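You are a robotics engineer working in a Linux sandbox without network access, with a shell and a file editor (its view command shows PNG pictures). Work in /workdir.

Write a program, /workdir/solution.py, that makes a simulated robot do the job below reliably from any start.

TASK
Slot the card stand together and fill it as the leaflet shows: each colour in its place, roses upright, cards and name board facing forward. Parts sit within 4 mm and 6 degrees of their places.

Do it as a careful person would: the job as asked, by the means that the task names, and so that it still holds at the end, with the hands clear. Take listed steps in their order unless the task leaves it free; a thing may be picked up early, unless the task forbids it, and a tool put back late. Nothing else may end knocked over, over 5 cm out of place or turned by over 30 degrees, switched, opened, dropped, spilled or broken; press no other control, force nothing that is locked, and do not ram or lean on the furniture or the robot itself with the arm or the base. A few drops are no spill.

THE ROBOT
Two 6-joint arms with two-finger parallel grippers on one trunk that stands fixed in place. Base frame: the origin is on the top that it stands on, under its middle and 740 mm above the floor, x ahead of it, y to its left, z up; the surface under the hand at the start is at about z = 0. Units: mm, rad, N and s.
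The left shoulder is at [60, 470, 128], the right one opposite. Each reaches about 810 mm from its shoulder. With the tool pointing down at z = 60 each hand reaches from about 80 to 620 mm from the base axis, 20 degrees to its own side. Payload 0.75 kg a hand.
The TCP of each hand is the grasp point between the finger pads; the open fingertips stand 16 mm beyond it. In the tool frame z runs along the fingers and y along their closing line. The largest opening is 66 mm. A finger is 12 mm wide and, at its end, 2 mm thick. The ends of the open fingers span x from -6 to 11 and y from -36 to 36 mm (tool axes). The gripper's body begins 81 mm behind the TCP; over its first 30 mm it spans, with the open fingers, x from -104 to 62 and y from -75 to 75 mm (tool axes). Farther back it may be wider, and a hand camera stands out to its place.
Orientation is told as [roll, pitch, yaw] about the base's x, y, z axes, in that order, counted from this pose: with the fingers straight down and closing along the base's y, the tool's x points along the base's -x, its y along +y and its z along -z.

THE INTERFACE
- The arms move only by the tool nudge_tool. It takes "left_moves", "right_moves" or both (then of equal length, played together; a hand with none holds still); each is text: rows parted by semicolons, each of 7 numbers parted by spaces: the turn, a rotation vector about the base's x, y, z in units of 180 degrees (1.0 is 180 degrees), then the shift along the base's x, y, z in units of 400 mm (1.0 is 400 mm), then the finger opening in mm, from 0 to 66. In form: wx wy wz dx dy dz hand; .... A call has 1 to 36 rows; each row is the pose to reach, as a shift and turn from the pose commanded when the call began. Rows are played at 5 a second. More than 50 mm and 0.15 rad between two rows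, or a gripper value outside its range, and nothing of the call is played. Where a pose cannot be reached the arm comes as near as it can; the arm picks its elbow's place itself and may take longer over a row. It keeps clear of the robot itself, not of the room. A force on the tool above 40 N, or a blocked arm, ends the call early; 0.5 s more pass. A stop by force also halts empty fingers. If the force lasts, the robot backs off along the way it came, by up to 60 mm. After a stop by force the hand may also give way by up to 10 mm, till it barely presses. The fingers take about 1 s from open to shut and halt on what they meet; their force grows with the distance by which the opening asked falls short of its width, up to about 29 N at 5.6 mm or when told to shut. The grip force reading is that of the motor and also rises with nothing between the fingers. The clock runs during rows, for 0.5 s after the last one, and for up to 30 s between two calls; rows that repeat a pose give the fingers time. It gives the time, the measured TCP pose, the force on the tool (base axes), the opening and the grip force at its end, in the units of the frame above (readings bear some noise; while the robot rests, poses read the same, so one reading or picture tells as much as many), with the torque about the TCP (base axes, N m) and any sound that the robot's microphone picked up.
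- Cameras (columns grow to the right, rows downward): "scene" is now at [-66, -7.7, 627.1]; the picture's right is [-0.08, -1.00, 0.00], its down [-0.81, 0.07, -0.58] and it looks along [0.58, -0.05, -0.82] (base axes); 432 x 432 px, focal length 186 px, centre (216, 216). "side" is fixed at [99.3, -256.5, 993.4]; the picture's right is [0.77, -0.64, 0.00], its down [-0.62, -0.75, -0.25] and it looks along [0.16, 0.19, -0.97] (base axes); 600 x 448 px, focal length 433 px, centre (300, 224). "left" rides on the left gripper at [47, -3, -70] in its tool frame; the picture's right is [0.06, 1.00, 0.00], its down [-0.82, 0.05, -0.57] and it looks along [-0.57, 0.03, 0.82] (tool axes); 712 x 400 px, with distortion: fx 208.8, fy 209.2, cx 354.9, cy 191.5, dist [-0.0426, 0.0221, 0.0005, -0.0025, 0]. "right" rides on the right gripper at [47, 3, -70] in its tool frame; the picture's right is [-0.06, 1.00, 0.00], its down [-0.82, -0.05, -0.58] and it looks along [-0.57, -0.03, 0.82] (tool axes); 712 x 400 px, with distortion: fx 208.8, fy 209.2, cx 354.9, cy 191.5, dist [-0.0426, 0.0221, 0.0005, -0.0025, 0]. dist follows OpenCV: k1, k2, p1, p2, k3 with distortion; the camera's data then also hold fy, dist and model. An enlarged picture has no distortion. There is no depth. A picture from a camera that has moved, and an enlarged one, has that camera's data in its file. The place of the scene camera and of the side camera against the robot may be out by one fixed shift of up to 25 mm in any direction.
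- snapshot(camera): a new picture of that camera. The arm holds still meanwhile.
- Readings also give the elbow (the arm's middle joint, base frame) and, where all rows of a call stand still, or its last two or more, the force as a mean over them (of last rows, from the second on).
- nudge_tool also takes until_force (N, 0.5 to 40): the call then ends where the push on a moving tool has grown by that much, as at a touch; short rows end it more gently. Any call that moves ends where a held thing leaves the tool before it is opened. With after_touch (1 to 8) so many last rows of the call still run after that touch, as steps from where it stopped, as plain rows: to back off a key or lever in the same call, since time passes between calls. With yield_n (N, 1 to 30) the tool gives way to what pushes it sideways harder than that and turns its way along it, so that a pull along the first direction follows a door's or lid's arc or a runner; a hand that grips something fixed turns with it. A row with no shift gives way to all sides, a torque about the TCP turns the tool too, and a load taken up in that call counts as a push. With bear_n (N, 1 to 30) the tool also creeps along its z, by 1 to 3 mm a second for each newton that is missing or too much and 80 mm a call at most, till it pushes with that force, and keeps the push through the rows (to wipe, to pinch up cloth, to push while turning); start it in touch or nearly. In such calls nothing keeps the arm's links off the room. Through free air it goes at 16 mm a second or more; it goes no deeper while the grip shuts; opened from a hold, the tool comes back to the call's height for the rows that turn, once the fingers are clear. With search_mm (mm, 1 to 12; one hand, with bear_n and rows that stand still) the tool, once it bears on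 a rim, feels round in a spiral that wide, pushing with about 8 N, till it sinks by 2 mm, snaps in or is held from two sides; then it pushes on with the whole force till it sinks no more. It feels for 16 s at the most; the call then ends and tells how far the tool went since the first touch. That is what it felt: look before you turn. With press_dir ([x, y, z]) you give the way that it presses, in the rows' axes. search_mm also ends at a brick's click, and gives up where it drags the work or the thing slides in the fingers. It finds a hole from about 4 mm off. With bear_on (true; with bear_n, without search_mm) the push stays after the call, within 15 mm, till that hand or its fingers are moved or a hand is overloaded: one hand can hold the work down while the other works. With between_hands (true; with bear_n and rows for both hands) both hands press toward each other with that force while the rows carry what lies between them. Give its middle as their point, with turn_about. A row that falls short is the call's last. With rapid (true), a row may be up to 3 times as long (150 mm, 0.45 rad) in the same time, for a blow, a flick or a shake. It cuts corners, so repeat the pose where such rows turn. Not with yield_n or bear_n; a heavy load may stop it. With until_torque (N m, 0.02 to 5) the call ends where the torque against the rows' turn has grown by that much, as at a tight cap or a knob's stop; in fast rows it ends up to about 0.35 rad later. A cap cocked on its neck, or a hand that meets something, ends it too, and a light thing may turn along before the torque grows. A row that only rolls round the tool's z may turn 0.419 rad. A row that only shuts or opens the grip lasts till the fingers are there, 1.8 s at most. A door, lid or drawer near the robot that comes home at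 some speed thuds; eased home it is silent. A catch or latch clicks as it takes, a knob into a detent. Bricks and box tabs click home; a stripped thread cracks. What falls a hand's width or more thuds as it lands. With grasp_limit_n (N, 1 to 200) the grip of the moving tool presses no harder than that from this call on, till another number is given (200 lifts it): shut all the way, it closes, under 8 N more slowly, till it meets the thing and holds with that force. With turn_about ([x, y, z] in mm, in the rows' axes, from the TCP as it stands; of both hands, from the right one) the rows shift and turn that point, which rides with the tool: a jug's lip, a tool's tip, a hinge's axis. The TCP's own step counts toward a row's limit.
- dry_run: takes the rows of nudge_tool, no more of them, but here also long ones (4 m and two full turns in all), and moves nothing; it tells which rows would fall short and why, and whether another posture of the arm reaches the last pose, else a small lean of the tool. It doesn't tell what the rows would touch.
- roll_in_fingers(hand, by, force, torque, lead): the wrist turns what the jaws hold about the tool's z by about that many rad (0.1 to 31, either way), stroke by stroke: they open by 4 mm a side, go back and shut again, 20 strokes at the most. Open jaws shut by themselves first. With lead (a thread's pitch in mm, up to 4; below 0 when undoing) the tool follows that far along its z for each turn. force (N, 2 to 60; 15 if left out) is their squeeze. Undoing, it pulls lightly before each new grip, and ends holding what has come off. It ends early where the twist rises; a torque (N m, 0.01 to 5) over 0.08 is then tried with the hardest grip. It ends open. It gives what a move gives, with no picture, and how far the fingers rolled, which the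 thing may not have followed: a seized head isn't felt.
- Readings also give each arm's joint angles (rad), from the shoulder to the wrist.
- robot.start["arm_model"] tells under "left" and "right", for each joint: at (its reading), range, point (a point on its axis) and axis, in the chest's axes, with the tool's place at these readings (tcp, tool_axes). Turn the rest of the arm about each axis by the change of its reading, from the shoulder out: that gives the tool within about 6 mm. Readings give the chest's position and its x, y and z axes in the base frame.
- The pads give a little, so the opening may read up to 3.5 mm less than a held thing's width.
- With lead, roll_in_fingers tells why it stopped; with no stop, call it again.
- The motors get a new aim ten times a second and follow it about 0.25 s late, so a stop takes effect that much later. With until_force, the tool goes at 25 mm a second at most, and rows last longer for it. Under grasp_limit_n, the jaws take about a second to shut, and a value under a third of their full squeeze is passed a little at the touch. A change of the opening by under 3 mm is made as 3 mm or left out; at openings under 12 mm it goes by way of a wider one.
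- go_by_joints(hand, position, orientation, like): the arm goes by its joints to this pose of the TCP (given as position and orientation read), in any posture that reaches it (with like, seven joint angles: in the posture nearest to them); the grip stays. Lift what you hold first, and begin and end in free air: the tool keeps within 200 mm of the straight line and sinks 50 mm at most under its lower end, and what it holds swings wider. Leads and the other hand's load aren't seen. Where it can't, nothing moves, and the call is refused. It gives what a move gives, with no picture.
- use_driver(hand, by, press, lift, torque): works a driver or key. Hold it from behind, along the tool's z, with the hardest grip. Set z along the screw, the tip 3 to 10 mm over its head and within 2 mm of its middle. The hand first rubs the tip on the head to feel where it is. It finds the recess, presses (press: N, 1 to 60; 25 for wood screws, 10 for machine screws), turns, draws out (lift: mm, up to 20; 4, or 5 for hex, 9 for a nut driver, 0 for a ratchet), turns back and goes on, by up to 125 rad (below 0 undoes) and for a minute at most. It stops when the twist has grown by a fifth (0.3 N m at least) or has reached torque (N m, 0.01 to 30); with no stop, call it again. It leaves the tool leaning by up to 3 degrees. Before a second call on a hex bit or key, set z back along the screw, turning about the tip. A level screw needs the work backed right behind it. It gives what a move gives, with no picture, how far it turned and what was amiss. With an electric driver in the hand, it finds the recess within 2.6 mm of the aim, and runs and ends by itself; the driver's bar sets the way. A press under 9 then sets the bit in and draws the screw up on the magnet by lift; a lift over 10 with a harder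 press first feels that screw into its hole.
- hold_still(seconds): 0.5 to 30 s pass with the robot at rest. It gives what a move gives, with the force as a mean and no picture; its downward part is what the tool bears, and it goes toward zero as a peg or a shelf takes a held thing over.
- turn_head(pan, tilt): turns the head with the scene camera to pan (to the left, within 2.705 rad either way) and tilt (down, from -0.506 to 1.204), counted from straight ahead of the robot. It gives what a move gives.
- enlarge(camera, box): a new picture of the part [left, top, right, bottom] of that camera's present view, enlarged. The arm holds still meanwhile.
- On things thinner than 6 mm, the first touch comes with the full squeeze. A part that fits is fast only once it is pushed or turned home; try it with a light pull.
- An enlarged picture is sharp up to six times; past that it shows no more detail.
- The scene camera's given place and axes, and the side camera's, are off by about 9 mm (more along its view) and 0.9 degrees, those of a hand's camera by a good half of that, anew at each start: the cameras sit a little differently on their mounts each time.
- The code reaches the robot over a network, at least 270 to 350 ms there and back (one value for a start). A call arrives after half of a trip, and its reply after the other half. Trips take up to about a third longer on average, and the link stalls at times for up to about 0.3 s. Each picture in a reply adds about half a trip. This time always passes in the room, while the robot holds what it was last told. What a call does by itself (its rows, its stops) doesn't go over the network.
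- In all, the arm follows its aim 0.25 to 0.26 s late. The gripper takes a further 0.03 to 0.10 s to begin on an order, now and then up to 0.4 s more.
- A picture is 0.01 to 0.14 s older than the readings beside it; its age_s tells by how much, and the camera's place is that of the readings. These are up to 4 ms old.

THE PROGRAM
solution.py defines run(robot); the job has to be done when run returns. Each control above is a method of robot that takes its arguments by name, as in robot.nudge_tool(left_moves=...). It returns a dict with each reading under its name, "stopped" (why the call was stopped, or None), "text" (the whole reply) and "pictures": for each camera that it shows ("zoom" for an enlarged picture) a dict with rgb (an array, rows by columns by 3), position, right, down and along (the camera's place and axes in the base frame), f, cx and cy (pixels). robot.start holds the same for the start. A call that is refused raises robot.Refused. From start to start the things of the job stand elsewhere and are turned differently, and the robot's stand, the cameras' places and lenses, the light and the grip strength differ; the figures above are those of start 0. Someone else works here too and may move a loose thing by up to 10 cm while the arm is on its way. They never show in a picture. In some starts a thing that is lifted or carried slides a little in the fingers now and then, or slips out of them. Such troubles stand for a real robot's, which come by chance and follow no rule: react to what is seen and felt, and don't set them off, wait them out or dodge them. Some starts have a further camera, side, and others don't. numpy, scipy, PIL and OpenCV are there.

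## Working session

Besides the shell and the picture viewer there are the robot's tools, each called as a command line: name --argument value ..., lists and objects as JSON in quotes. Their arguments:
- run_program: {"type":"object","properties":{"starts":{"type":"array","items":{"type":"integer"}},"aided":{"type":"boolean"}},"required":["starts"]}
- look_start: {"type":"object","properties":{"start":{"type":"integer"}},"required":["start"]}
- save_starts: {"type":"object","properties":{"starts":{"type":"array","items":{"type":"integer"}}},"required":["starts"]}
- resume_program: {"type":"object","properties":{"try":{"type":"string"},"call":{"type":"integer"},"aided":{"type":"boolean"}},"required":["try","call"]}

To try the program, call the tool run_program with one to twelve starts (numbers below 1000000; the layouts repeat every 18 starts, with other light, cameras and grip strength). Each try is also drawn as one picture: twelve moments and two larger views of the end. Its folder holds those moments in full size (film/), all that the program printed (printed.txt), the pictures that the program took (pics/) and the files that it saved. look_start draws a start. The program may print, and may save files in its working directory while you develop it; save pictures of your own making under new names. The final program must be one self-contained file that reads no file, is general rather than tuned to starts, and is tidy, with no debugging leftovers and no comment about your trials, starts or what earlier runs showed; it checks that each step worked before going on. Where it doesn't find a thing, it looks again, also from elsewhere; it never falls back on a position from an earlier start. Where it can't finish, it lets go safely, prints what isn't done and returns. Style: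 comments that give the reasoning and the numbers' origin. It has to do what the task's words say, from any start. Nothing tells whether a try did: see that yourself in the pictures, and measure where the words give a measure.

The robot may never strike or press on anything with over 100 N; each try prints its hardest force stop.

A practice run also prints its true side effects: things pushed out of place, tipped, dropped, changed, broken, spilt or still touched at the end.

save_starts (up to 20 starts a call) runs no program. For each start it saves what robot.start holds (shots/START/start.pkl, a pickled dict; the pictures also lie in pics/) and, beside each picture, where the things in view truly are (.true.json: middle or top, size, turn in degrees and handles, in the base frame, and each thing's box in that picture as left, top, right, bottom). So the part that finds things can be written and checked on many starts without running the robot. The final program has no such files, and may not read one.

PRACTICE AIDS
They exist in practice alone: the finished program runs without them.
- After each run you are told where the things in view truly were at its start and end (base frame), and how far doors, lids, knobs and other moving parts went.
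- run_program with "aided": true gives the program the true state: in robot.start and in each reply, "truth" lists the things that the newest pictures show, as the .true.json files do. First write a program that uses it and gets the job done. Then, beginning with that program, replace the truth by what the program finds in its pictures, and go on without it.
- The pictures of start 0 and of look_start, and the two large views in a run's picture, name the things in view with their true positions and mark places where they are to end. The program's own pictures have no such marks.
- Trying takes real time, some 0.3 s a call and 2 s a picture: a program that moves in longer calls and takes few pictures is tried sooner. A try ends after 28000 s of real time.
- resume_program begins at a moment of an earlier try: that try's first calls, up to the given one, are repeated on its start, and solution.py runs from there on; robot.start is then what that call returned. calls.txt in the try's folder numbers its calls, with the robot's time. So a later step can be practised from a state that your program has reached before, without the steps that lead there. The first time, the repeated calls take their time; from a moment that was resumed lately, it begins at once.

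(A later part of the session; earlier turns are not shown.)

run_program --starts '[66,67,68,69,70,71,72,73,74,75,76,77]'

```text
start 66: the program ran to its end; ended at 1222 s after 645 calls; force stops 0; side effects: none; picture: runs/024_start66/film.png
truly, at the start (base frame, mm): card stand base middle [207.0, -2.0, 10.0], turned 165.0 degrees; stepped side panel middle [496.0, 230.0, 64.0], turned 151.0 degrees; stepped side panel middle [535.0, 209.0, 64.0], turned 151.0 degrees; card ledge middle [62.0, -224.0, 15.0], turned 122.0 degrees; card ledge middle [232.0, -265.0, 15.0], turned -88.0 degrees; card ledge middle [421.0, -3.0, 15.0], turned -111.0 degrees; name board middle [372.0, -300.0, 21.0], turned -76.0 degrees; back rail middle [413.0, -290.0, 25.0], turned -76.0 degrees; greeting card middle [220.0, 203.0, 50.0], turned -104.0 degrees; greeting card middle [304.0, 294.0, 50.0], turned -104.0 degrees; greeting card middle [157.0, 218.0, 50.0], turned -104.0 degrees; greeting card middle [274.0, 190.0, 50.0], turned -104.0 degrees; greeting card middle [182.0, 323.0, 50.0], turned -104.0 degrees; greeting card middle [245.0, 308.0, 50.0], turned -104.0 degrees; wide slotted block middle [230.0, 256.0, 10.0], turned -104.0 degrees; short slotted block middle [516.0, 220.0, 8.0], turned -119.0 degrees
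truly, at the end (base frame, mm): card stand base middle [207.0, -2.0, 10.0], turned 165.0 degrees; stepped side panel middle [275.0, -19.0, 65.0], turned -15.0 degrees; stepped side panel middle [139.0, 17.0, 65.0], turned -15.0 degrees; card ledge middle [198.0, -36.0, 38.0], turned -15.0 degrees; card ledge middle [206.0, -4.0, 68.0], turned 165.0 degrees; card ledge middle [214.0, 28.0, 98.0], turned 165.0 degrees; name board middle [192.0, -58.0, 36.0], turned -15.0 degrees; back rail middle [221.0, 52.0, 114.0], turned -15.0 degrees; greeting card middle [149.0, -22.0, 80.0], turned -15.0 degrees; greeting card middle [246.0, -50.0, 80.0], turned -15.0 degrees; greeting card middle [158.0, 12.0, 110.0], turned -15.0 degrees; greeting card middle [254.0, -14.0, 110.0], turned -15.0 degrees; greeting card middle [166.0, 39.0, 140.0], turned -15.0 degrees; greeting card middle [263.0, 18.0, 140.0], turned -15.0 degrees; long spacing bar middle [309.0, 495.0, 8.0], turned -88.0 degrees; long locking wedge middle [244.0, 535.0, 11.0], turned -90.0 degrees
DONE

start 67: the program ran to its end; ended at 1110 s after 582 calls; force stops 0; side effects: none; picture: runs/024_start67/film.png
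truly, at the start (base frame, mm): card stand base middle [209.0, 32.0, 10.0], turned -173.0 degrees; stepped side panel middle [500.0, 279.0, 64.0], turned 149.0 degrees; stepped side panel middle [537.0, 256.0, 64.0], turned 149.0 degrees; card ledge middle [34.0, -231.0, 15.0], turned -121.0 degrees; card ledge middle [179.0, -196.0, 15.0], turned 80.0 degrees; card ledge middle [286.0, -196.0, 15.0], turned -73.0 degrees; name board middle [381.0, -239.0, 21.0], turned -104.0 degrees; back rail middle [421.0, -249.0, 25.0], turned -104.0 degrees; greeting card middle [217.0, 286.0, 50.0], turned -124.0 degrees; greeting card middle [327.0, 342.0, 50.0], turned -124.0 degrees; greeting card middle [163.0, 322.0, 50.0], turned -124.0 degrees; greeting card middle [263.0, 255.0, 50.0], turned -124.0 degrees; greeting card middle [224.0, 411.0, 50.0], turned -124.0 degrees; greeting card middle [278.0, 375.0, 50.0], turned -124.0 degrees; card stand leaflet middle [576.0, -60.0, 133.0], turned -92.0 degrees; wide slotted block middle [245.0, 332.0, 10.0], turned -124.0 degrees
truly, at the end (base frame, mm): card stand base middle [209.0, 32.0, 10.0], turned -173.0 degrees; stepped side panel middle [278.0, 41.0, 65.0], turned 7.0 degrees; stepped side panel middle [139.0, 24.0, 65.0], turned 7.0 degrees; card ledge middle [209.0, 30.0, 68.0], turned -173.0 degrees; card ledge middle [205.0, 63.0, 98.0], turned 7.0 degrees; card ledge middle [213.0, -3.0, 38.0], turned -173.0 degrees; name board middle [215.0, -26.0, 36.0], turned 7.0 degrees; back rail middle [202.0, 87.0, 114.0], turned -173.0 degrees; greeting card middle [163.0, -8.0, 80.0], turned 7.0 degrees; greeting card middle [262.0, 5.0, 80.0], turned 7.0 degrees; greeting card middle [160.0, 24.0, 110.0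], turned 7.0 degrees; greeting card middle [257.0, 37.0, 110.0], turned 7.0 degrees; greeting card middle [155.0, 59.0, 140.0], turned 7.0 degrees; greeting card middle [254.0, 69.0, 140.0], turned 7.0 degrees; short locking wedge middle [244.0, 500.0, 11.0], turned -90.0 degrees; long spacing bar middle [309.0, 545.0, 8.0], turned -88.0 degrees
DONE

start 68: the program ran to its end; ended at 956 s after 465 calls; force stops 0; side effects: none; picture: runs/024_start68/film.png
truly, at the start (base frame, mm): card stand base middle [234.0, 90.0, 10.0], turned -176.0 degrees; stepped side panel middle [441.0, 369.0, 64.0], turned 140.0 degrees; stepped side panel middle [475.0, 341.0, 64.0], turned 140.0 degrees; card ledge middle [144.0, -140.0, 15.0], turned -32.0 degrees; card ledge middle [294.0, -207.0, 15.0], turned -82.0 degrees; card ledge middle [362.0, -167.0, 15.0], turned -88.0 degrees; name board middle [418.0, -151.0, 21.0], turned -96.0 degrees; back rail middle [460.0, -155.0, 25.0], turned -96.0 degrees; greeting card middle [216.0, 313.0, 50.0], turned -112.0 degrees; greeting card middle [311.0, 391.0, 50.0], turned -112.0 degrees; greeting card middle [155.0, 337.0, 50.0], turned -112.0 degrees; greeting card middle [267.0, 292.0, 50.0], turned -112.0 degrees; greeting card middle [196.0, 437.0, 50.0], turned -112.0 degrees; greeting card middle [256.0, 413.0, 50.0], turned -112.0 degrees; short slotted block middle [458.0, 355.0, 8.0], turned -130.0 degrees; low slotted block middle [439.0, -153.0, 7.0], turned -96.0 degrees
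truly, at the end (base frame, mm): card stand base middle [234.0, 90.0, 10.0], turned -176.0 degrees; stepped side panel middle [303.0, 95.0, 65.0], turned 4.0 degrees; stepped side panel middle [164.0, 85.0, 65.0], turned 4.0 degrees; card ledge middle [236.0, 55.0, 38.0], turned -176.0 degrees; card ledge middle [294.0, -207.0, 15.0], turned -82.0 degrees; card ledge middle [234.0, 87.0, 68.0], turned 4.0 degrees; name board middle [415.0, -151.0, 21.0], turned -96.0 degrees; back rail middle [230.0, 145.0, 114.0], turned 4.0 degrees; greeting card middle [216.0, 313.0, 50.0], turned -112.0 degrees; greeting card middle [311.0, 391.0, 50.0], turned -112.0 degrees; greeting card middle [155.0, 337.0, 50.0], turned -112.0 degrees; greeting card middle [267.0, 292.0, 50.0], turned -112.0 degrees; greeting card middle [196.0, 437.0, 50.0], turned -112.0 degrees; greeting card middle [256.0, 413.0, 50.0], turned -112.0 degrees; short locking wedge middle [294.0, 550.0, 11.0], turned -90.0 degrees; double bearing block middle [184.0, -565.0, 18.0], turned -90.0 degrees
Setback: the back rail is not where it was
Setback: stopped in row 10 (right hand): the held thing left the tool; the commanded pose is now the measured one
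Setback: the ledge is not where it was
Setback: no grasp reaches both the part and its place
Setback: no grasp reaches both the part and its place
Setback: no grasp reaches both the part and its place
Setback: no grasp reaches both the part and its place
Setback: no grasp reaches both the part and its place
Setback: no grasp reaches both the part and its place
Setback: no grasp reaches both the part and its place
Setback: no grasp reaches both the part and its place
Not done: back ledge, name board, purple card, red card, blue card, green card, pink card, yellow card
DONE

start 69: the program ran to its end; ended at 1189 s after 648 calls; force stops 0; side effects: none; picture: runs/024_start69/film.png
truly, at the start (base frame, mm): card stand base middle [265.0, -94.0, 10.0], turned -14.0 degrees; stepped side panel middle [433.0, 116.0, 64.0], turned 172.0 degrees; stepped side panel middle [476.0, 110.0, 64.0], turned 172.0 degrees; card ledge middle [220.0, -491.0, 15.0], turned -120.0 degrees; card ledge middle [320.0, -374.0, 15.0], turned -86.0 degrees; card ledge middle [374.0, -363.0, 15.0], turned -89.0 degrees; name board middle [425.0, -373.0, 21.0], turned -99.0 degrees; back rail middle [467.0, -380.0, 25.0], turned -99.0 degrees; greeting card middle [247.0, 107.0, 50.0], turned -115.0 degrees; greeting card middle [347.0, 180.0, 50.0], turned -115.0 degrees; greeting card middle [188.0, 135.0, 50.0], turned -115.0 degrees; greeting card middle [297.0, 84.0, 50.0], turned -115.0 degrees; greeting card middle [233.0, 233.0, 50.0], turned -115.0 degrees; greeting card middle [292.0, 205.0, 50.0], turned -115.0 degrees; short slotted block middle [455.0, 113.0, 8.0], turned -98.0 degrees; wide slotted block middle [267.0, 157.0, 10.0], turned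 -115.0 degrees
truly, at the end (base frame, mm): card stand base middle [265.0, -95.0, 10.0], turned -14.0 degrees; stepped side panel middle [197.0, -78.0, 65.0], turned 166.0 degrees; stepped side panel middle [333.0, -111.0, 65.0], turned 166.0 degrees; card ledge middle [266.0, -92.0, 68.0], turned -14.0 degrees; card ledge middle [273.0, -60.0, 38.0], turned 166.0 degrees; card ledge middle [258.0, -124.0, 98.0], turned 166.0 degrees; name board middle [279.0, -38.0, 36.0], turned 166.0 degrees; back rail middle [252.0, -148.0, 114.0], turned 166.0 degrees; greeting card middle [321.0, -74.0, 80.0], turned 166.0 degrees; greeting card middle [224.0, -46.0, 80.0], turned 166.0 degrees; greeting card middle [313.0, -104.0, 110.0], turned 166.0 degrees; greeting card middle [216.0, -81.0, 110.0], turned 166.0 degrees; greeting card middle [306.0, -134.0, 140.0], turned 166.0 degrees; greeting card middle [209.0, -114.0, 140.0], turned 166.0 degrees; long locking wedge middle [294.0, 435.0, 11.0], turned -90.0 degrees; letterpress chase middle [319.0, 600.0, 10.0], turned -90.0 degrees
DONE

start 70: the program ran to its end; ended at 1071 s after 578 calls; force stops 0; side effects: none; picture: runs/024_start70/film.png
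truly, at the start (base frame, mm): card stand base middle [224.0, -21.0, 10.0], turned -172.0 degrees; stepped side panel middle [456.0, 268.0, 64.0], turned 159.0 degrees; stepped side panel middle [497.0, 253.0, 64.0], turned 159.0 degrees; card ledge middle [250.0, -316.0, 15.0], turned 83.0 degrees; card ledge middle [321.0, -291.0, 15.0], turned -88.0 degrees; card ledge middle [368.0, -268.0, 15.0], turned -89.0 degrees; name board middle [415.0, -323.0, 21.0], turned -91.0 degrees; back rail middle [457.0, -324.0, 25.0], turned -91.0 degrees; greeting card middle [259.0, 212.0, 50.0], turned -66.0 degrees; greeting card middle [269.0, 335.0, 50.0], turned -66.0 degrees; greeting card middle [200.0, 185.0, 50.0], turned -66.0 degrees; greeting card middle [309.0, 234.0, 50.0], turned -66.0 degrees; greeting card middle [156.0, 283.0, 50.0], turned -66.0 degrees; greeting card middle [215.0, 310.0, 50.0], turned -66.0 degrees; short slotted block middle [476.0, 260.0, 8.0], turned -111.0 degrees; wide slotted block middle [235.0, 260.0, 10.0], turned -66.0 degrees
truly, at the end (base frame, mm): card stand base middle [224.0, -21.0, 10.0], turned -172.0 degrees; stepped side panel middle [293.0, -12.0, 65.0], turned 8.0 degrees; stepped side panel middle [155.0, -30.0, 65.0], turned 8.0 degrees; card ledge middle [228.0, -56.0, 38.0], turned 8.0 degrees; card ledge middle [224.0, -23.0, 68.0], turned -172.0 degrees; card ledge middle [220.0, 9.0, 98.0], turned 8.0 degrees; name board middle [231.0, -79.0, 36.0], turned 8.0 degrees; back rail middle [217.0, 34.0, 114.0], turned 8.0 degrees; greeting card middle [179.0, -62.0, 80.0], turned 8.0 degrees; greeting card middle [278.0, -50.0, 80.0], turned 7.0 degrees; greeting card middle [176.0, -32.0, 110.0], turned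 8.0 degrees; greeting card middle [275.0, -17.0, 110.0], turned 8.0 degrees; greeting card middle [170.0, 4.0, 140.0], turned 8.0 degrees; greeting card middle [270.0, 15.0, 140.0], turned 8.0 degrees; long locking wedge middle [294.0, 535.0, 11.0], turned -90.0 degrees; short locking wedge middle [294.0, 450.0, 11.0], turned -90.0 degrees
DONE

start 71: the program ran to its end; ended at 1331 s after 717 calls; force stops 0; side effects: none; picture: runs/024_start71/film.png
truly, at the start (base frame, mm): card stand base middle [270.0, -33.0, 10.0], turned -14.0 degrees; stepped side panel middle [446.0, 216.0, 64.0], turned 175.0 degrees; stepped side panel middle [490.0, 212.0, 64.0], turned 175.0 degrees; card ledge middle [111.0, -291.0, 15.0], turned -9.0 degrees; card ledge middle [256.0, -281.0, 15.0], turned -95.0 degrees; card ledge middle [327.0, -297.0, 15.0], turned -90.0 degrees; name board middle [391.0, -314.0, 21.0], turned -75.0 degrees; back rail middle [431.0, -303.0, 25.0], turned -75.0 degrees; greeting card middle [246.0, 171.0, 50.0], turned -84.0 degrees; greeting card middle [295.0, 285.0, 50.0], turned -84.0 degrees; greeting card middle [181.0, 164.0, 50.0], turned -84.0 degrees; greeting card middle [301.0, 177.0, 50.0], turned -84.0 degrees; greeting card middle [170.0, 272.0, 50.0], turned -84.0 degrees; greeting card middle [235.0, 278.0, 50.0], turned -84.0 degrees; low slotted block middle [411.0, -308.0, 7.0], turned -75.0 degrees; wide slotted block middle [238.0, 224.0, 10.0], turned -84.0 degrees
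truly, at the end (base frame, mm): card stand base middle [270.0, -33.0, 10.0], turned -15.0 degrees; stepped side panel middle [338.0, -50.0, 65.0], turned -15.0 degrees; stepped side panel middle [202.0, -15.0, 65.0], turned -15.0 degrees; card ledge middle [278.0, -3.0, 98.0], turned 166.0 degrees; card ledge middle [269.0, -35.0, 68.0], turned 165.0 degrees; card ledge middle [261.0, -66.0, 38.0], turned -15.0 degrees; name board middle [255.0, -89.0, 36.0], turned -15.0 degrees; back rail middle [284.0, 21.0, 114.0], turned -15.0 degrees; greeting card middle [212.0, -56.0, 80.0], turned -15.0 degrees; greeting card middle [308.0, -80.0, 80.0], turned -15.0 degrees; greeting card middle [221.0, -22.0, 110.0], turned -15.0 degrees; greeting card middle [317.0, -49.0, 110.0], turned -15.0 degrees; greeting card middle [229.0, 10.0, 140.0], turned -14.0 degrees; greeting card middle [325.0, -17.0, 140.0], turned -14.0 degrees; long locking wedge middle [244.0, 485.0, 11.0], turned -90.0 degrees; long spacing bar middle [309.0, 445.0, 8.0], turned -88.0 degrees
Setback: the panel is not where it was
Setback: the ledge is not where it was
DONE

start 72: the program ran to its end; ended at 794 s after 307 calls; force stops 0; side effects: none; picture: runs/024_start72/film.png
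truly, at the start (base frame, mm): card stand base middle [277.0, -34.0, 10.0], turned -33.0 degrees; stepped side panel middle [539.0, 177.0, 64.0], turned 160.0 degrees; stepped side panel middle [580.0, 161.0, 64.0], turned 160.0 degrees; card ledge middle [160.0, -278.0, 15.0], turned -145.0 degrees; card ledge middle [299.0, -355.0, 15.0], turned -81.0 degrees; card ledge middle [376.0, -329.0, 15.0], turned -97.0 degrees; name board middle [440.0, -278.0, 21.0], turned -89.0 degrees; back rail middle [482.0, -278.0, 25.0], turned -89.0 degrees; greeting card middle [294.0, 184.0, 50.0], turned -93.0 degrees; greeting card middle [359.0, 289.0, 50.0], turned -93.0 degrees; greeting card middle [229.0, 187.0, 50.0], turned -93.0 degrees; greeting card middle [349.0, 181.0, 50.0], turned -93.0 degrees; greeting card middle [234.0, 295.0, 50.0], turned -93.0 degrees; greeting card middle [299.0, 292.0, 50.0], turned -93.0 degrees; wide slotted block middle [294.0, 238.0, 10.0], turned -93.0 degrees; low slotted block middle [461.0, -278.0, 7.0], turned -89.0 degrees
truly, at the end (base frame, mm): card stand base middle [277.0, -34.0, 10.0], turned -33.0 degrees; stepped side panel middle [539.0, 177.0, 64.0], turned 160.0 degrees; stepped side panel middle [580.0, 161.0, 64.0], turned 160.0 degrees; card ledge middle [160.0, -278.0, 15.0], turned -145.0 degrees; card ledge middle [299.0, -355.0, 15.0], turned -81.0 degrees; card ledge middle [376.0, -329.0, 15.0], turned -97.0 degrees; name board middle [440.0, -278.0, 21.0], turned -89.0 degrees; back rail middle [482.0, -278.0, 25.0], turned -89.0 degrees; greeting card middle [294.0, 184.0, 50.0], turned -93.0 degrees; greeting card middle [359.0, 289.0, 50.0], turned -93.0 degrees; greeting card middle [229.0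, 187.0, 50.0], turned -93.0 degrees; greeting card middle [349.0, 181.0, 50.0], turned -93.0 degrees; greeting card middle [234.0, 295.0, 50.0], turned -93.0 degrees; greeting card middle [299.0, 292.0, 50.0], turned -93.0 degrees; long locking wedge middle [294.0, 485.0, 11.0], turned -90.0 degrees; long spacing bar middle [359.0, 445.0, 8.0], turned -88.0 degrees
Setback: the panel is not where it was
Setback: the panel is not to be found
Setback: the panel is not to be found
Setback: the panel is not to be found
Setback: the panel is not to be found
Setback: the panel is not to be found
Setback: the panel is not to be found
Setback: the panel is not to be found
Not done: left panel, right panel, back rail, front ledge, middle ledge, back ledge, name board, purple card, red card, blue card, green card, pink card, yellow card
DONE

start 73: the program ran to its end; ended at 1229 s after 676 calls; force stops 0; side effects: none; picture: runs/024_start73/film.png
truly, at the start (base frame, mm): card stand base middle [369.0, -80.0, 10.0], turned -178.0 degrees; stepped side panel middle [508.0, 138.0, 64.0], turned -157.0 degrees; stepped side panel middle [548.0, 155.0, 64.0], turned -157.0 degrees; card ledge middle [198.0, -284.0, 15.0], turned -86.0 degrees; card ledge middle [291.0, -292.0, 15.0], turned -93.0 degrees; card ledge middle [360.0, -298.0, 15.0], turned -100.0 degrees; name board middle [425.0, -324.0, 21.0], turned -89.0 degrees; back rail middle [467.0, -324.0, 25.0], turned -89.0 degrees; greeting card middle [296.0, 128.0, 50.0], turned -81.0 degrees; greeting card middle [339.0, 244.0, 50.0], turned -81.0 degrees; greeting card middle [232.0, 119.0, 50.0], turned -81.0 degrees; greeting card middle [351.0, 137.0, 50.0], turned -81.0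 degrees; greeting card middle [216.0, 225.0, 50.0], turned -81.0 degrees; greeting card middle [280.0, 235.0, 50.0], turned -81.0 degrees; wide slotted block middle [286.0, 181.0, 10.0], turned -81.0 degrees; short slotted block middle [528.0, 147.0, 8.0], turned -67.0 degrees
truly, at the end (base frame, mm): card stand base middle [369.0, -80.0, 10.0], turned -177.0 degrees; stepped side panel middle [299.0, -83.0, 65.0], turned -177.0 degrees; stepped side panel middle [439.0, -77.0, 65.0], turned -177.0 degrees; card ledge middle [368.0, -77.0, 68.0], turned 3.0 degrees; card ledge middle [370.0, -110.0, 98.0], turned 3.0 degrees; card ledge middle [367.0, -44.0, 38.0], turned 3.0 degrees; name board middle [366.0, -21.0, 36.0], turned -178.0 degrees; back rail middle [371.0, -135.0, 114.0], turned -177.0 degrees; greeting card middle [416.0, -41.0, 80.0], turned -177.0 degrees; greeting card middle [316.0, -46.0, 80.0], turned -177.0 degrees; greeting card middle [418.0, -74.0, 110.0], turned -178.0 degrees; greeting card middle [317.0, -79.0, 110.0], turned -177.0 degrees; greeting card middle [419.0, -108.0, 140.0], turned -177.0 degrees; greeting card middle [319.0, -114.0, 140.0], turned -177.0 degrees; long locking wedge middle [294.0, 435.0, 11.0], turned -90.0 degrees; letterpress chase middle [319.0, 600.0, 10.0], turned -90.0 degrees
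DONE

start 74: the program ran to its end; ended at 1123 s after 599 calls; force stops 0; side effects: none; picture: runs/024_start74/film.png
truly, at the start (base frame, mm): card stand base middle [284.0, -82.0, 10.0], turned 7.0 degrees; stepped side panel middle [351.0, 136.0, 64.0], turned 179.0 degrees; stepped side panel middle [395.0, 135.0, 64.0], turned 179.0 degrees; card ledge middle [443.0, -74.0, 15.0], turned -95.0 degrees; card ledge middle [290.0, -314.0, 15.0], turned 110.0 degrees; card ledge middle [24.0, -200.0, 15.0], turned -33.0 degrees; name board middle [392.0, -366.0, 21.0], turned -73.0 degrees; back rail middle [432.0, -354.0, 25.0], turned -73.0 degrees; greeting card middle [231.0, 141.0, 50.0], turned -84.0 degrees; greeting card middle [280.0, 255.0, 50.0], turned -84.0 degrees; greeting card middle [167.0, 135.0, 50.0], turned -84.0 degrees; greeting card middle [286.0, 147.0, 50.0], turned -84.0 degrees; greeting card middle [156.0, 243.0, 50.0], turned -84.0 degrees; greeting card middle [221.0, 249.0, 50.0], turned -84.0 degrees; short slotted block middle [373.0, 136.0, 8.0], turned -91.0 degrees; wide slotted block middle [223.0, 195.0, 10.0], turned -84.0 degrees
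truly, at the end (base frame, mm): card stand base middle [283.0, -81.0, 10.0], turned 7.0 degrees; stepped side panel middle [213.0, -90.0, 65.0], turned -173.0 degrees; stepped side panel middle [352.0, -72.0, 65.0], turned -173.0 degrees; card ledge middle [278.0, -46.0, 38.0], turned 7.0 degrees; card ledge middle [282.0, -79.0, 68.0], turned -173.0 degrees; card ledge middle [287.0, -111.0, 98.0], turned 7.0 degrees; name board middle [275.0, -23.0, 36.0], turned -173.0 degrees; back rail middle [290.0, -136.0, 114.0], turned -173.0 degrees; greeting card middle [327.0, -40.0, 80.0], turned -173.0 degrees; greeting card middle [229.0, -50.0, 80.0], turned -173.0 degrees; greeting card middle [331.0, -70.0, 110.0], turned -173.0 degrees; greeting card middle [232.0, -84.0, 110.0], turned -172.0 degrees; greeting card middle [335.0, -103.0, 140.0], turned -173.0 degrees; greeting card middle [236.0, -116.0, 140.0], turned -172.0 degrees; long locking wedge middle [244.0, 485.0, 11.0], turned -90.0 degrees; long spacing bar middle [309.0, 445.0, 8.0], turned -88.0 degrees
DONE

start 75: the program ran to its end; ended at 1130 s after 623 calls; force stops 0; side effects: none; picture: runs/024_start75/film.png
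truly, at the start (base frame, mm): card stand base middle [193.0, -29.0, 10.0], turned -1.0 degrees; stepped side panel middle [566.0, 188.0, 64.0], turned -157.0 degrees; stepped side panel middle [606.0, 205.0, 64.0], turned -157.0 degrees; card ledge middle [184.0, -285.0, 15.0], turned -128.0 degrees; card ledge middle [305.0, -261.0, 15.0], turned 80.0 degrees; card ledge middle [375.0, -250.0, 15.0], turned -91.0 degrees; name board middle [425.0, -248.0, 21.0], turned -97.0 degrees; back rail middle [467.0, -253.0, 25.0], turned -97.0 degrees; greeting card middle [295.0, 156.0, 50.0], turned -91.0 degrees; greeting card middle [357.0, 263.0, 50.0], turned -91.0 degrees; greeting card middle [231.0, 157.0, 50.0], turned -91.0 degrees; greeting card middle [351.0, 156.0, 50.0], turned -91.0 degrees; greeting card middle [232.0, 265.0, 50.0], turned -91.0 degrees; greeting card middle [297.0, 264.0, 50.0], turned -91.0 degrees; wide slotted block middle [294.0, 210.0, 10.0], turned -91.0 degrees; low slotted block middle [446.0, -251.0, 7.0], turned -97.0 degrees
truly, at the end (base frame, mm): card stand base middle [192.0, -31.0, 10.0], turned -1.0 degrees; stepped side panel middle [262.0, -33.0, 65.0], turned 179.0 degrees; stepped side panel middle [122.0, -29.0, 65.0], turned 179.0 degrees; card ledge middle [193.0, 5.0, 38.0], turned 178.0 degrees; card ledge middle [192.0, -28.0, 68.0], turned 178.0 degrees; card ledge middle [191.0, -61.0, 98.0], turned 178.0 degrees; name board middle [194.0, 28.0, 36.0], turned 179.0 degrees; back rail middle [191.0, -86.0, 114.0], turned 179.0 degrees; greeting card middle [243.0, 3.0, 80.0], turned 178.0 degrees; greeting card middle [143.0, 5.0, 80.0], turned 179.0 degrees; greeting card middle [242.0, -30.0, 110.0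], turned 178.0 degrees; greeting card middle [142.0, -26.0, 110.0], turned 178.0 degrees; greeting card middle [241.0, -65.0, 140.0], turned 178.0 degrees; greeting card middle [142.0, -62.0, 140.0], turned 179.0 degrees; short locking wedge middle [294.0, 500.0, 11.0], turned -90.0 degrees; long spacing bar middle [359.0, 545.0, 8.0], turned -88.0 degrees
DONE

start 76: the program ran to its end; ended at 1048 s after 590 calls; force stops 0; side effects: none; picture: runs/024_start76/film.png
truly, at the start (base frame, mm): card stand base middle [255.0, 3.0, 10.0], turned 105.0 degrees; stepped side panel middle [465.0, 245.0, 64.0], turned 142.0 degrees; stepped side panel middle [499.0, 218.0, 64.0], turned 142.0 degrees; card ledge middle [106.0, -225.0, 15.0], turned 88.0 degrees; card ledge middle [269.0, -274.0, 15.0], turned -76.0 degrees; card ledge middle [365.0, -307.0, 15.0], turned -89.0 degrees; name board middle [419.0, -267.0, 21.0], turned -86.0 degrees; back rail middle [461.0, -265.0, 25.0], turned -86.0 degrees; greeting card middle [280.0, 237.0, 50.0], turned -104.0 degrees; greeting card middle [365.0, 327.0, 50.0], turned -104.0 degrees; greeting card middle [217.0, 253.0, 50.0], turned -104.0 degrees; greeting card middle [333.0, 223.0, 50.0], turned -104.0 degrees; greeting card middle [244.0, 358.0, 50.0], turned -104.0 degrees; greeting card middle [307.0, 342.0, 50.0], turned -104.0 degrees; wide slotted block middle [291.0, 290.0, 10.0], turned -104.0 degrees; short slotted block middle [482.0, 231.0, 8.0], turned -128.0 degrees
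truly, at the end (base frame, mm): card stand base middle [255.0, 3.0, 10.0], turned 105.0 degrees; stepped side panel middle [274.0, -65.0, 65.0], turned -75.0 degrees; stepped side panel middle [237.0, 70.0, 65.0], turned -75.0 degrees; card ledge middle [253.0, 2.0, 68.0], turned -75.0 degrees; card ledge middle [285.0, 11.0, 98.0], turned 105.0 degrees; card ledge middle [221.0, -7.0, 38.0], turned 105.0 degrees; name board middle [198.0, -13.0, 36.0], turned -75.0 degrees; back rail middle [308.0, 17.0, 114.0], turned -75.0 degrees; greeting card middle [206.0, 42.0, 80.0], turned -75.0 degrees; greeting card middle [235.0, -55.0, 80.0], turned -75.0 degrees; greeting card middle [240.0, 51.0, 110.0], turned -75.0 degrees; greeting card middle [267.0, -45.0, 110.0], turned -75.0 degrees; greeting card middle [269.0, 59.0, 140.0], turned -75.0 degrees; greeting card middle [298.0, -36.0, 140.0], turned -75.0 degrees; long locking wedge middle [294.0, 535.0, 11.0], turned -90.0 degrees; short locking wedge middle [294.0, 450.0, 11.0], turned -90.0 degrees
DONE

start 77: the program ran to its end; ended at 1210 s after 624 calls; force stops 0; side effects: none; picture: runs/024_start77/film.png
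truly, at the start (base frame, mm): card stand base middle [327.0, -105.0, 10.0], turned -91.0 degrees; stepped side panel middle [549.0, 110.0, 64.0], turned -177.0 degrees; stepped side panel middle [593.0, 112.0, 64.0], turned -177.0 degrees; card ledge middle [182.0, -252.0, 15.0], turned -88.0 degrees; card ledge middle [249.0, -372.0, 15.0], turned -100.0 degrees; card ledge middle [335.0, -360.0, 15.0], turned 82.0 degrees; name board middle [405.0, -378.0, 21.0], turned -95.0 degrees; back rail middle [446.0, -382.0, 25.0], turned -95.0 degrees; greeting card middle [254.0, 122.0, 50.0], turned -68.0 degrees; greeting card middle [270.0, 245.0, 50.0], turned -68.0 degrees; greeting card middle [194.0, 98.0, 50.0], turned -68.0 degrees; greeting card middle [306.0, 143.0, 50.0], turned -68.0 degrees; greeting card middle [154.0, 198.0, 50.0], turned -68.0 degrees; greeting card middle [214.0, 223.0, 50.0], turned -68.0 degrees; wide slotted block middle [232.0, 172.0, 10.0], turned -68.0 degrees; short slotted block middle [571.0, 111.0, 8.0], turned -87.0 degrees
truly, at the end (base frame, mm): card stand base middle [327.0, -105.0, 10.0], turned -91.0 degrees; stepped side panel middle [328.0, -35.0, 65.0], turned -91.0 degrees; stepped side panel middle [326.0, -175.0, 65.0], turned -91.0 degrees; card ledge middle [324.0, -105.0, 68.0], turned 89.0 degrees; card ledge middle [357.0, -106.0, 98.0], turned 89.0 degrees; card ledge middle [291.0, -104.0, 38.0], turned -91.0 degrees; name board middle [268.0, -104.0, 36.0], turned -91.0 degrees; back rail middle [382.0, -106.0, 114.0], turned -91.0 degrees; greeting card middle [293.0, -54.0, 80.0], turned -91.0 degrees; greeting card middle [291.0, -155.0, 80.0], turned -91.0 degrees; greeting card middle [328.0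, -56.0, 110.0], turned -91.0 degrees; greeting card middle [325.0, -155.0, 110.0], turned -91.0 degrees; greeting card middle [356.0, -56.0, 140.0], turned -91.0 degrees; greeting card middle [355.0, -156.0, 140.0], turned -91.0 degrees; long locking wedge middle [294.0, 435.0, 11.0], turned -90.0 degrees; letterpress chase middle [319.0, 600.0, 10.0], turned -90.0 degrees
DONE
```

```bash
cd /workdir/runs; grep -n "" 024_start72/log.txt | sed -n 1,75p | cut -c1-260
```

```text
1:CHECKPOINT 0 0 t 0 wall 0
2:  try base [300. -48.] 148 -> [286.98 -39.12 146.47] 0.88
3:  try base [288. -76.] 119 -> [287.14 -78.35 120.98] 0.13
4:  try base [324. -60.] 152 -> [336.08 -78.1  147.32] 0.41
5:  try base [316. -24.] 172 -> [327.75 -29.44 172.11] 0.16
6:  try base [304. -60.] 128 -> [302.4  -54.77 132.13] 0.2
7:  try base [312. -56.] 104 -> [308.23 -57.9  104.  ] 0.12
8:  try card block [304. 232.] 84 -> [308.27 231.17  86.47] 0.92
9:  try panel block [564. 156.] 156 -> [573.63 156.5  158.67] 0.89
10:  try panel block [548. 156.] 176 -> [556.54 157.77 172.84] 0.31
11:  try panel block [572. 156.] 176 -> [573.1  160.11 174.69] 0.31
12:  try panel block [596. 120.] 96 -> [589.13 123.26  97.29] 0.32
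13:  try panel block [576. 116.] 96 -> [592.03 105.97  97.73] 0.3
14:  try panel block [576. 156.] 136 -> [580.02 150.28 133.82] 0.4
15:  try board block [ 468. -300.] 272 -> [ 467.45 -288.8   -90.05] 0.89
16:  try board block [ 472. -272.] 272 -> [ 468.05 -287.52  -90.01] 0.9
17:  try board block [ 420. -296.] 72 -> [ 441.82 -283.61   74.97] 0.4
18:  try board block [ 424. -296.] 92 -> [ 426.11 -288.97   89.68] 0.41
19:  try board block [ 400. -324.] 72 -> [ 401.86 -327.28   73.33] 0.27
20:  try board block [ 196. -280.] 36 -> [ 193.34 -272.47   35.19] 0.23
21:  try ledge [ 380. -344.] 84 -> [ 381.8  -337.28   82.38] 0.97
22:  try ledge [ 164. -284.] 32 -> [ 165.76 -282.39   34.51] 0.97
23:  try ledge [ 304. -356.] 100 -> [ 303.84 -361.96   98.42] 0.96
24:  try leaflet [ 540. -160.] -94 -> [ 542.38 -155.59  -95.11] 0.74
25:  try leaflet [ 536. -188.] -94 -> [ 542.27 -157.06  -94.99] 0.75
26:  try leaflet [ 648. -240.] -74 -> [ 619.78 -232.78  -74.55] 0.26
27:  try leaflet [ 644. -212.] -54 -> [ 646.3  -222.73  -55.04] 0.16
28:  try leaflet [ 652. -260.] -86 -> [ 684.18 -227.78  -89.08] 0.38
29:  try leaflet [ 608. -168.] -62 -> [ 575.1 -187.9  -61.9] 0.22
30:   print green 0.51 88 0.57
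31:   print green 0.51 88 0.58
32:   print green 0.51 88 0.56
33:   print green 0.51 88 0.56
34:   print pink 0.55 88 0.52
35:   print pink 0.55 88 0.52
36:   print pink 0.55 88 0.52
37:   print pink 0.55 88 0.53
38:   print blue 0.39 88 0.95
39:   print blue 0.39 88 0.94
40:   print blue 0.39 88 0.93
41:   print blue 0.39 88 0.95
42:   print yellow 0.56 86 0.93
43:   print yellow 0.56 88 0.93
44:   print yellow 0.56 88 0.93
45:   print red 0.52 65 0.97
46:   print red 0.52 88 0.97
47:   print red 0.52 88 0.93
48:   print purple 0.37 36 0.97
49:   print purple 0.37 88 0.98
50:   print purple 0.37 88 0.98
51:   print name board -0.62 366 0.76
52:   print name board -0.62 366 0.72
53:   print name board -0.62 148 0.78
54:   creep [ 0.46 -0.03  0.1  -0.09  0.1  -0.05] left
55: fit 1 fingers finger 0.70/11 finger 0.70/11
56:   creep [ 0.02  0.    0.11 -0.01  0.01  0.01] left
57:   creep [ 0.02  0.    0.11 -0.    0.01  0.  ] left
58: fit 3 cal base 0.99/40 card b 0.96/60 panel  0.95/31 panel 0.79/21 panel 0.80/33 green 0.88/25 pink 0.85/29 blue 0.97/26 yellow 0.62/24 red 0.95/26 purple 1.00/6 ledge 1.00/4 finger 0.72/23 finger 0.73/23
59:   print green -0.26 88 0.39
60:   print green -0.26 88 0.51
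61:   print yellow -0.35 88 0.92
62:   print yellow -0.35 88 0.93
63:   creep [ 0.43 -0.4   0.01  0.03 -0.02  0.02] left
64: fit 4 fingers finger 0.70/11 finger 0.70/11
65:   creep [ 0.09  0.    0.08 -0.    0.01  0.01] left
66:   creep [ 0.08  0.    0.08 -0.    0.01  0.  ] left
67: fit 6 cal base 0.13/56 card b 0.16/54 panel  0.29/23 board  0.23/12 panel 0.08/36 panel 0.12/37 green 0.36/17 pink 0.15/21 blue 0.34/24 yellow 0.08/24 red 0.09/26 purple 0.29/28 name b 0.00/4 ledge 0.12/29 ledge 0.01/24 ledge 0.40/15 finger 0.70/11 finger 
68:   print green -0.65 31 0.71
69:   print green -0.65 31 0.52
70:   print pink -0.62 88 0.41
71:   print pink -0.62 88 0.42
72:   print blue -0.42 88 0.72
73:   print blue -0.42 88 0.7
74:   print red -0.71 88 0.86
75:   print red -0.71 88 0.84
```

```bash
cd /workdir/runs; grep -nE "^FOUND|=====|^SHOWN|SETBACK|EDGE|CAUGHT|PLACED|LOST|CHECKP|plan|fronts" 024_start68/log.txt | cut -c1-220
```

```text
1:CHECKPOINT 0 0 t 0 wall 0
92:  plan left panel l 0.6 20/62/-10
93:  plan right panel l 0.5 20/62/0
94:  plan back rail r 4.5 20/26/20>-20/26/-30@[ 140 -110   90]
95:  plan front ledge r 0.0 0/21/0
96:  plan middle ledge r 0.2 0/21/20
97:  plan back ledge BLOCKED
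98:  plan name board r 1.4 0/24/0
99:  plan purple card l 0.1 0/77/-10
100:  plan red card l 0.0 0/77/0
101:  plan blue card l 0.0 0/77/0
102:  plan green card l 0.0 0/77/0
103:  plan pink card l 0.0 0/77/0
104:  plan yellow card l 0.0 0/77/0
105:  plan left panel l 0.6 20/62/-10
106:  plan right panel l 0.5 20/62/0
107:  plan back rail r 0.1 0/26/10
108:  plan front ledge l 1.6 0/21/20
109:  plan middle ledge r 1.8 0/21/30
110:  plan back ledge BLOCKED
111:  plan name board r 9.3 20/24/30>-70/24/0@[ 140 -110   94]
112:  plan purple card l 0.1 -17/77/0
113:  plan red card l 0.0 0/77/0
114:  plan blue card l 0.0 0/77/0
115:  plan green card l 0.0 0/77/0
116:  plan pink card l 0.0 0/77/0
117:  plan yellow card l 0.0 0/77/0
118:fronts [np.float64(106.208939357932), np.float64(115.2651791094027)]
119:CHECKPOINT 41 0 t 90.2 wall 204
120:===== left panel l 0.6 20/62/-10 30.866509566
159:PLACED left panel attempts 1 [-0.4   0.15  0.27 -0.37  0.41 -0.07] (np.float64(0.6892869445401308), np.float64(217.725))
160:CHECKPOINT 77 1 t 159.7 wall 339
161:===== right panel l 0.5 20/62/0 37.206610483
201:PLACED right panel attempts 1 [-0.27  0.26  0.18 -0.36  0.39  0.15] (np.float64(0.7206956224090062), np.float64(250.40952380952382))
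202:CHECKPOINT 118 2 t 238.8 wall 464
203:===== back rail r 4.5 20/26/20>-20/26/-30@[ 140 -110   90] 45.131621984
238:SETBACK Failed('the back rail is not where it was')
239:CHECKPOINT 151 2 t 305.5 wall 559
277:===== back rail r 4.3 16/25/13>-20/26/-40@[ 210 -110   90] 64.218427628
338:PLACED back rail attempts 1 [0.6  1.45 0.5  0.27 0.06 0.17] (np.float64(0.8891235480464625), np.float64(47.35))
339:CHECKPOINT 219 3 t 447.8 wall 766
340:===== front ledge r 0.0 0/21/0 69.80082233
359:SETBACK Stopped('stopped in row 10 (right hand): the held thing left the tool; the commanded pose is now the measured one')
360:CHECKPOINT 233 3 t 473.5 wall 797
361:LOST ledge [171.02 -80.11  74.4    0.32   0.58 107.2 ]
398:LOST ledge [    0.     0. -9000.     0.     0.     0.]
421:FOUND ledge [ 124.16 -129.96   14.92] [-0.58  0.82  0.    0.82  0.58  0.   -0.    0.   -1.  ]
422:===== rescue ledge left 26.0 [ 0.  0. 14.] [-0.26  0.    0.97]
426:SETBACK Failed('the ledge is not where it was')
427:CHECKPOINT 262 3 t 546.6 wall 902
464:LOST ledge [ 124.07 -130.06   29.92   82.89  159.61    0.32]
487:FOUND ledge [  97.15 -212.18   15.47] [ 0.58 -0.81  0.01 -0.81 -0.58  0.    0.   -0.01 -1.  ]
488:===== rescue ledge right 26.0 [ 0.  0. 21.] [0. 0. 1.]
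516:SHOWN 0.948780487804878 [-0.73 -0.64  0.24 -0.28  0.6   0.75 -0.62  0.48 -0.62]
517:===== front ledge r 5.7 -1/22/0>-45/21/10@[ 127 -117  169] 117.541439537
558:PLACED front ledge attempts 1 [ 0.12  0.92  0.14  0.24  0.03 -0.04] (np.float64(0.9027777777777778), np.float64(108.0))
559:CHECKPOINT 348 4 t 726.5 wall 1195
560:===== middle ledge r 0.2 0/21/20 121.60865054
603:PLACED middle ledge attempts 1 [ 0.24  0.78  0.29 -0.05 -0.    0.08] (np.float64(0.8899328859060404), np.float64(53.214285714285715))
604:CHECKPOINT 389 5 t 794.0 wall 1295
605:SETBACK Blocked('no grasp reaches both the part and its place')
606:CHECKPOINT 389 5 t 794.0 wall 1295
637:SETBACK Blocked('no grasp reaches both the part and its place')
638:CHECKPOINT 401 5 t 815.2 wall 1329
669:SETBACK Blocked('no grasp reaches both the part and its place')
670:CHECKPOINT 411 5 t 834.2 wall 1358
700:SETBACK Blocked('no grasp reaches both the part and its place')
701:CHECKPOINT 421 5 t 854.4 wall 1388
731:SETBACK Blocked('no grasp reaches both the part and its place')
732:CHECKPOINT 431 5 t 874.8 wall 1420
762:SETBACK Blocked('no grasp reaches both the part and its place')
763:CHECKPOINT 441 5 t 894.8 wall 1449
793:SETBACK Blocked('no grasp reaches both the part and its place')
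794:CHECKPOINT 451 5 t 915.7 wall 1479
824:SETBACK Blocked('no grasp reaches both the part and its place')
```

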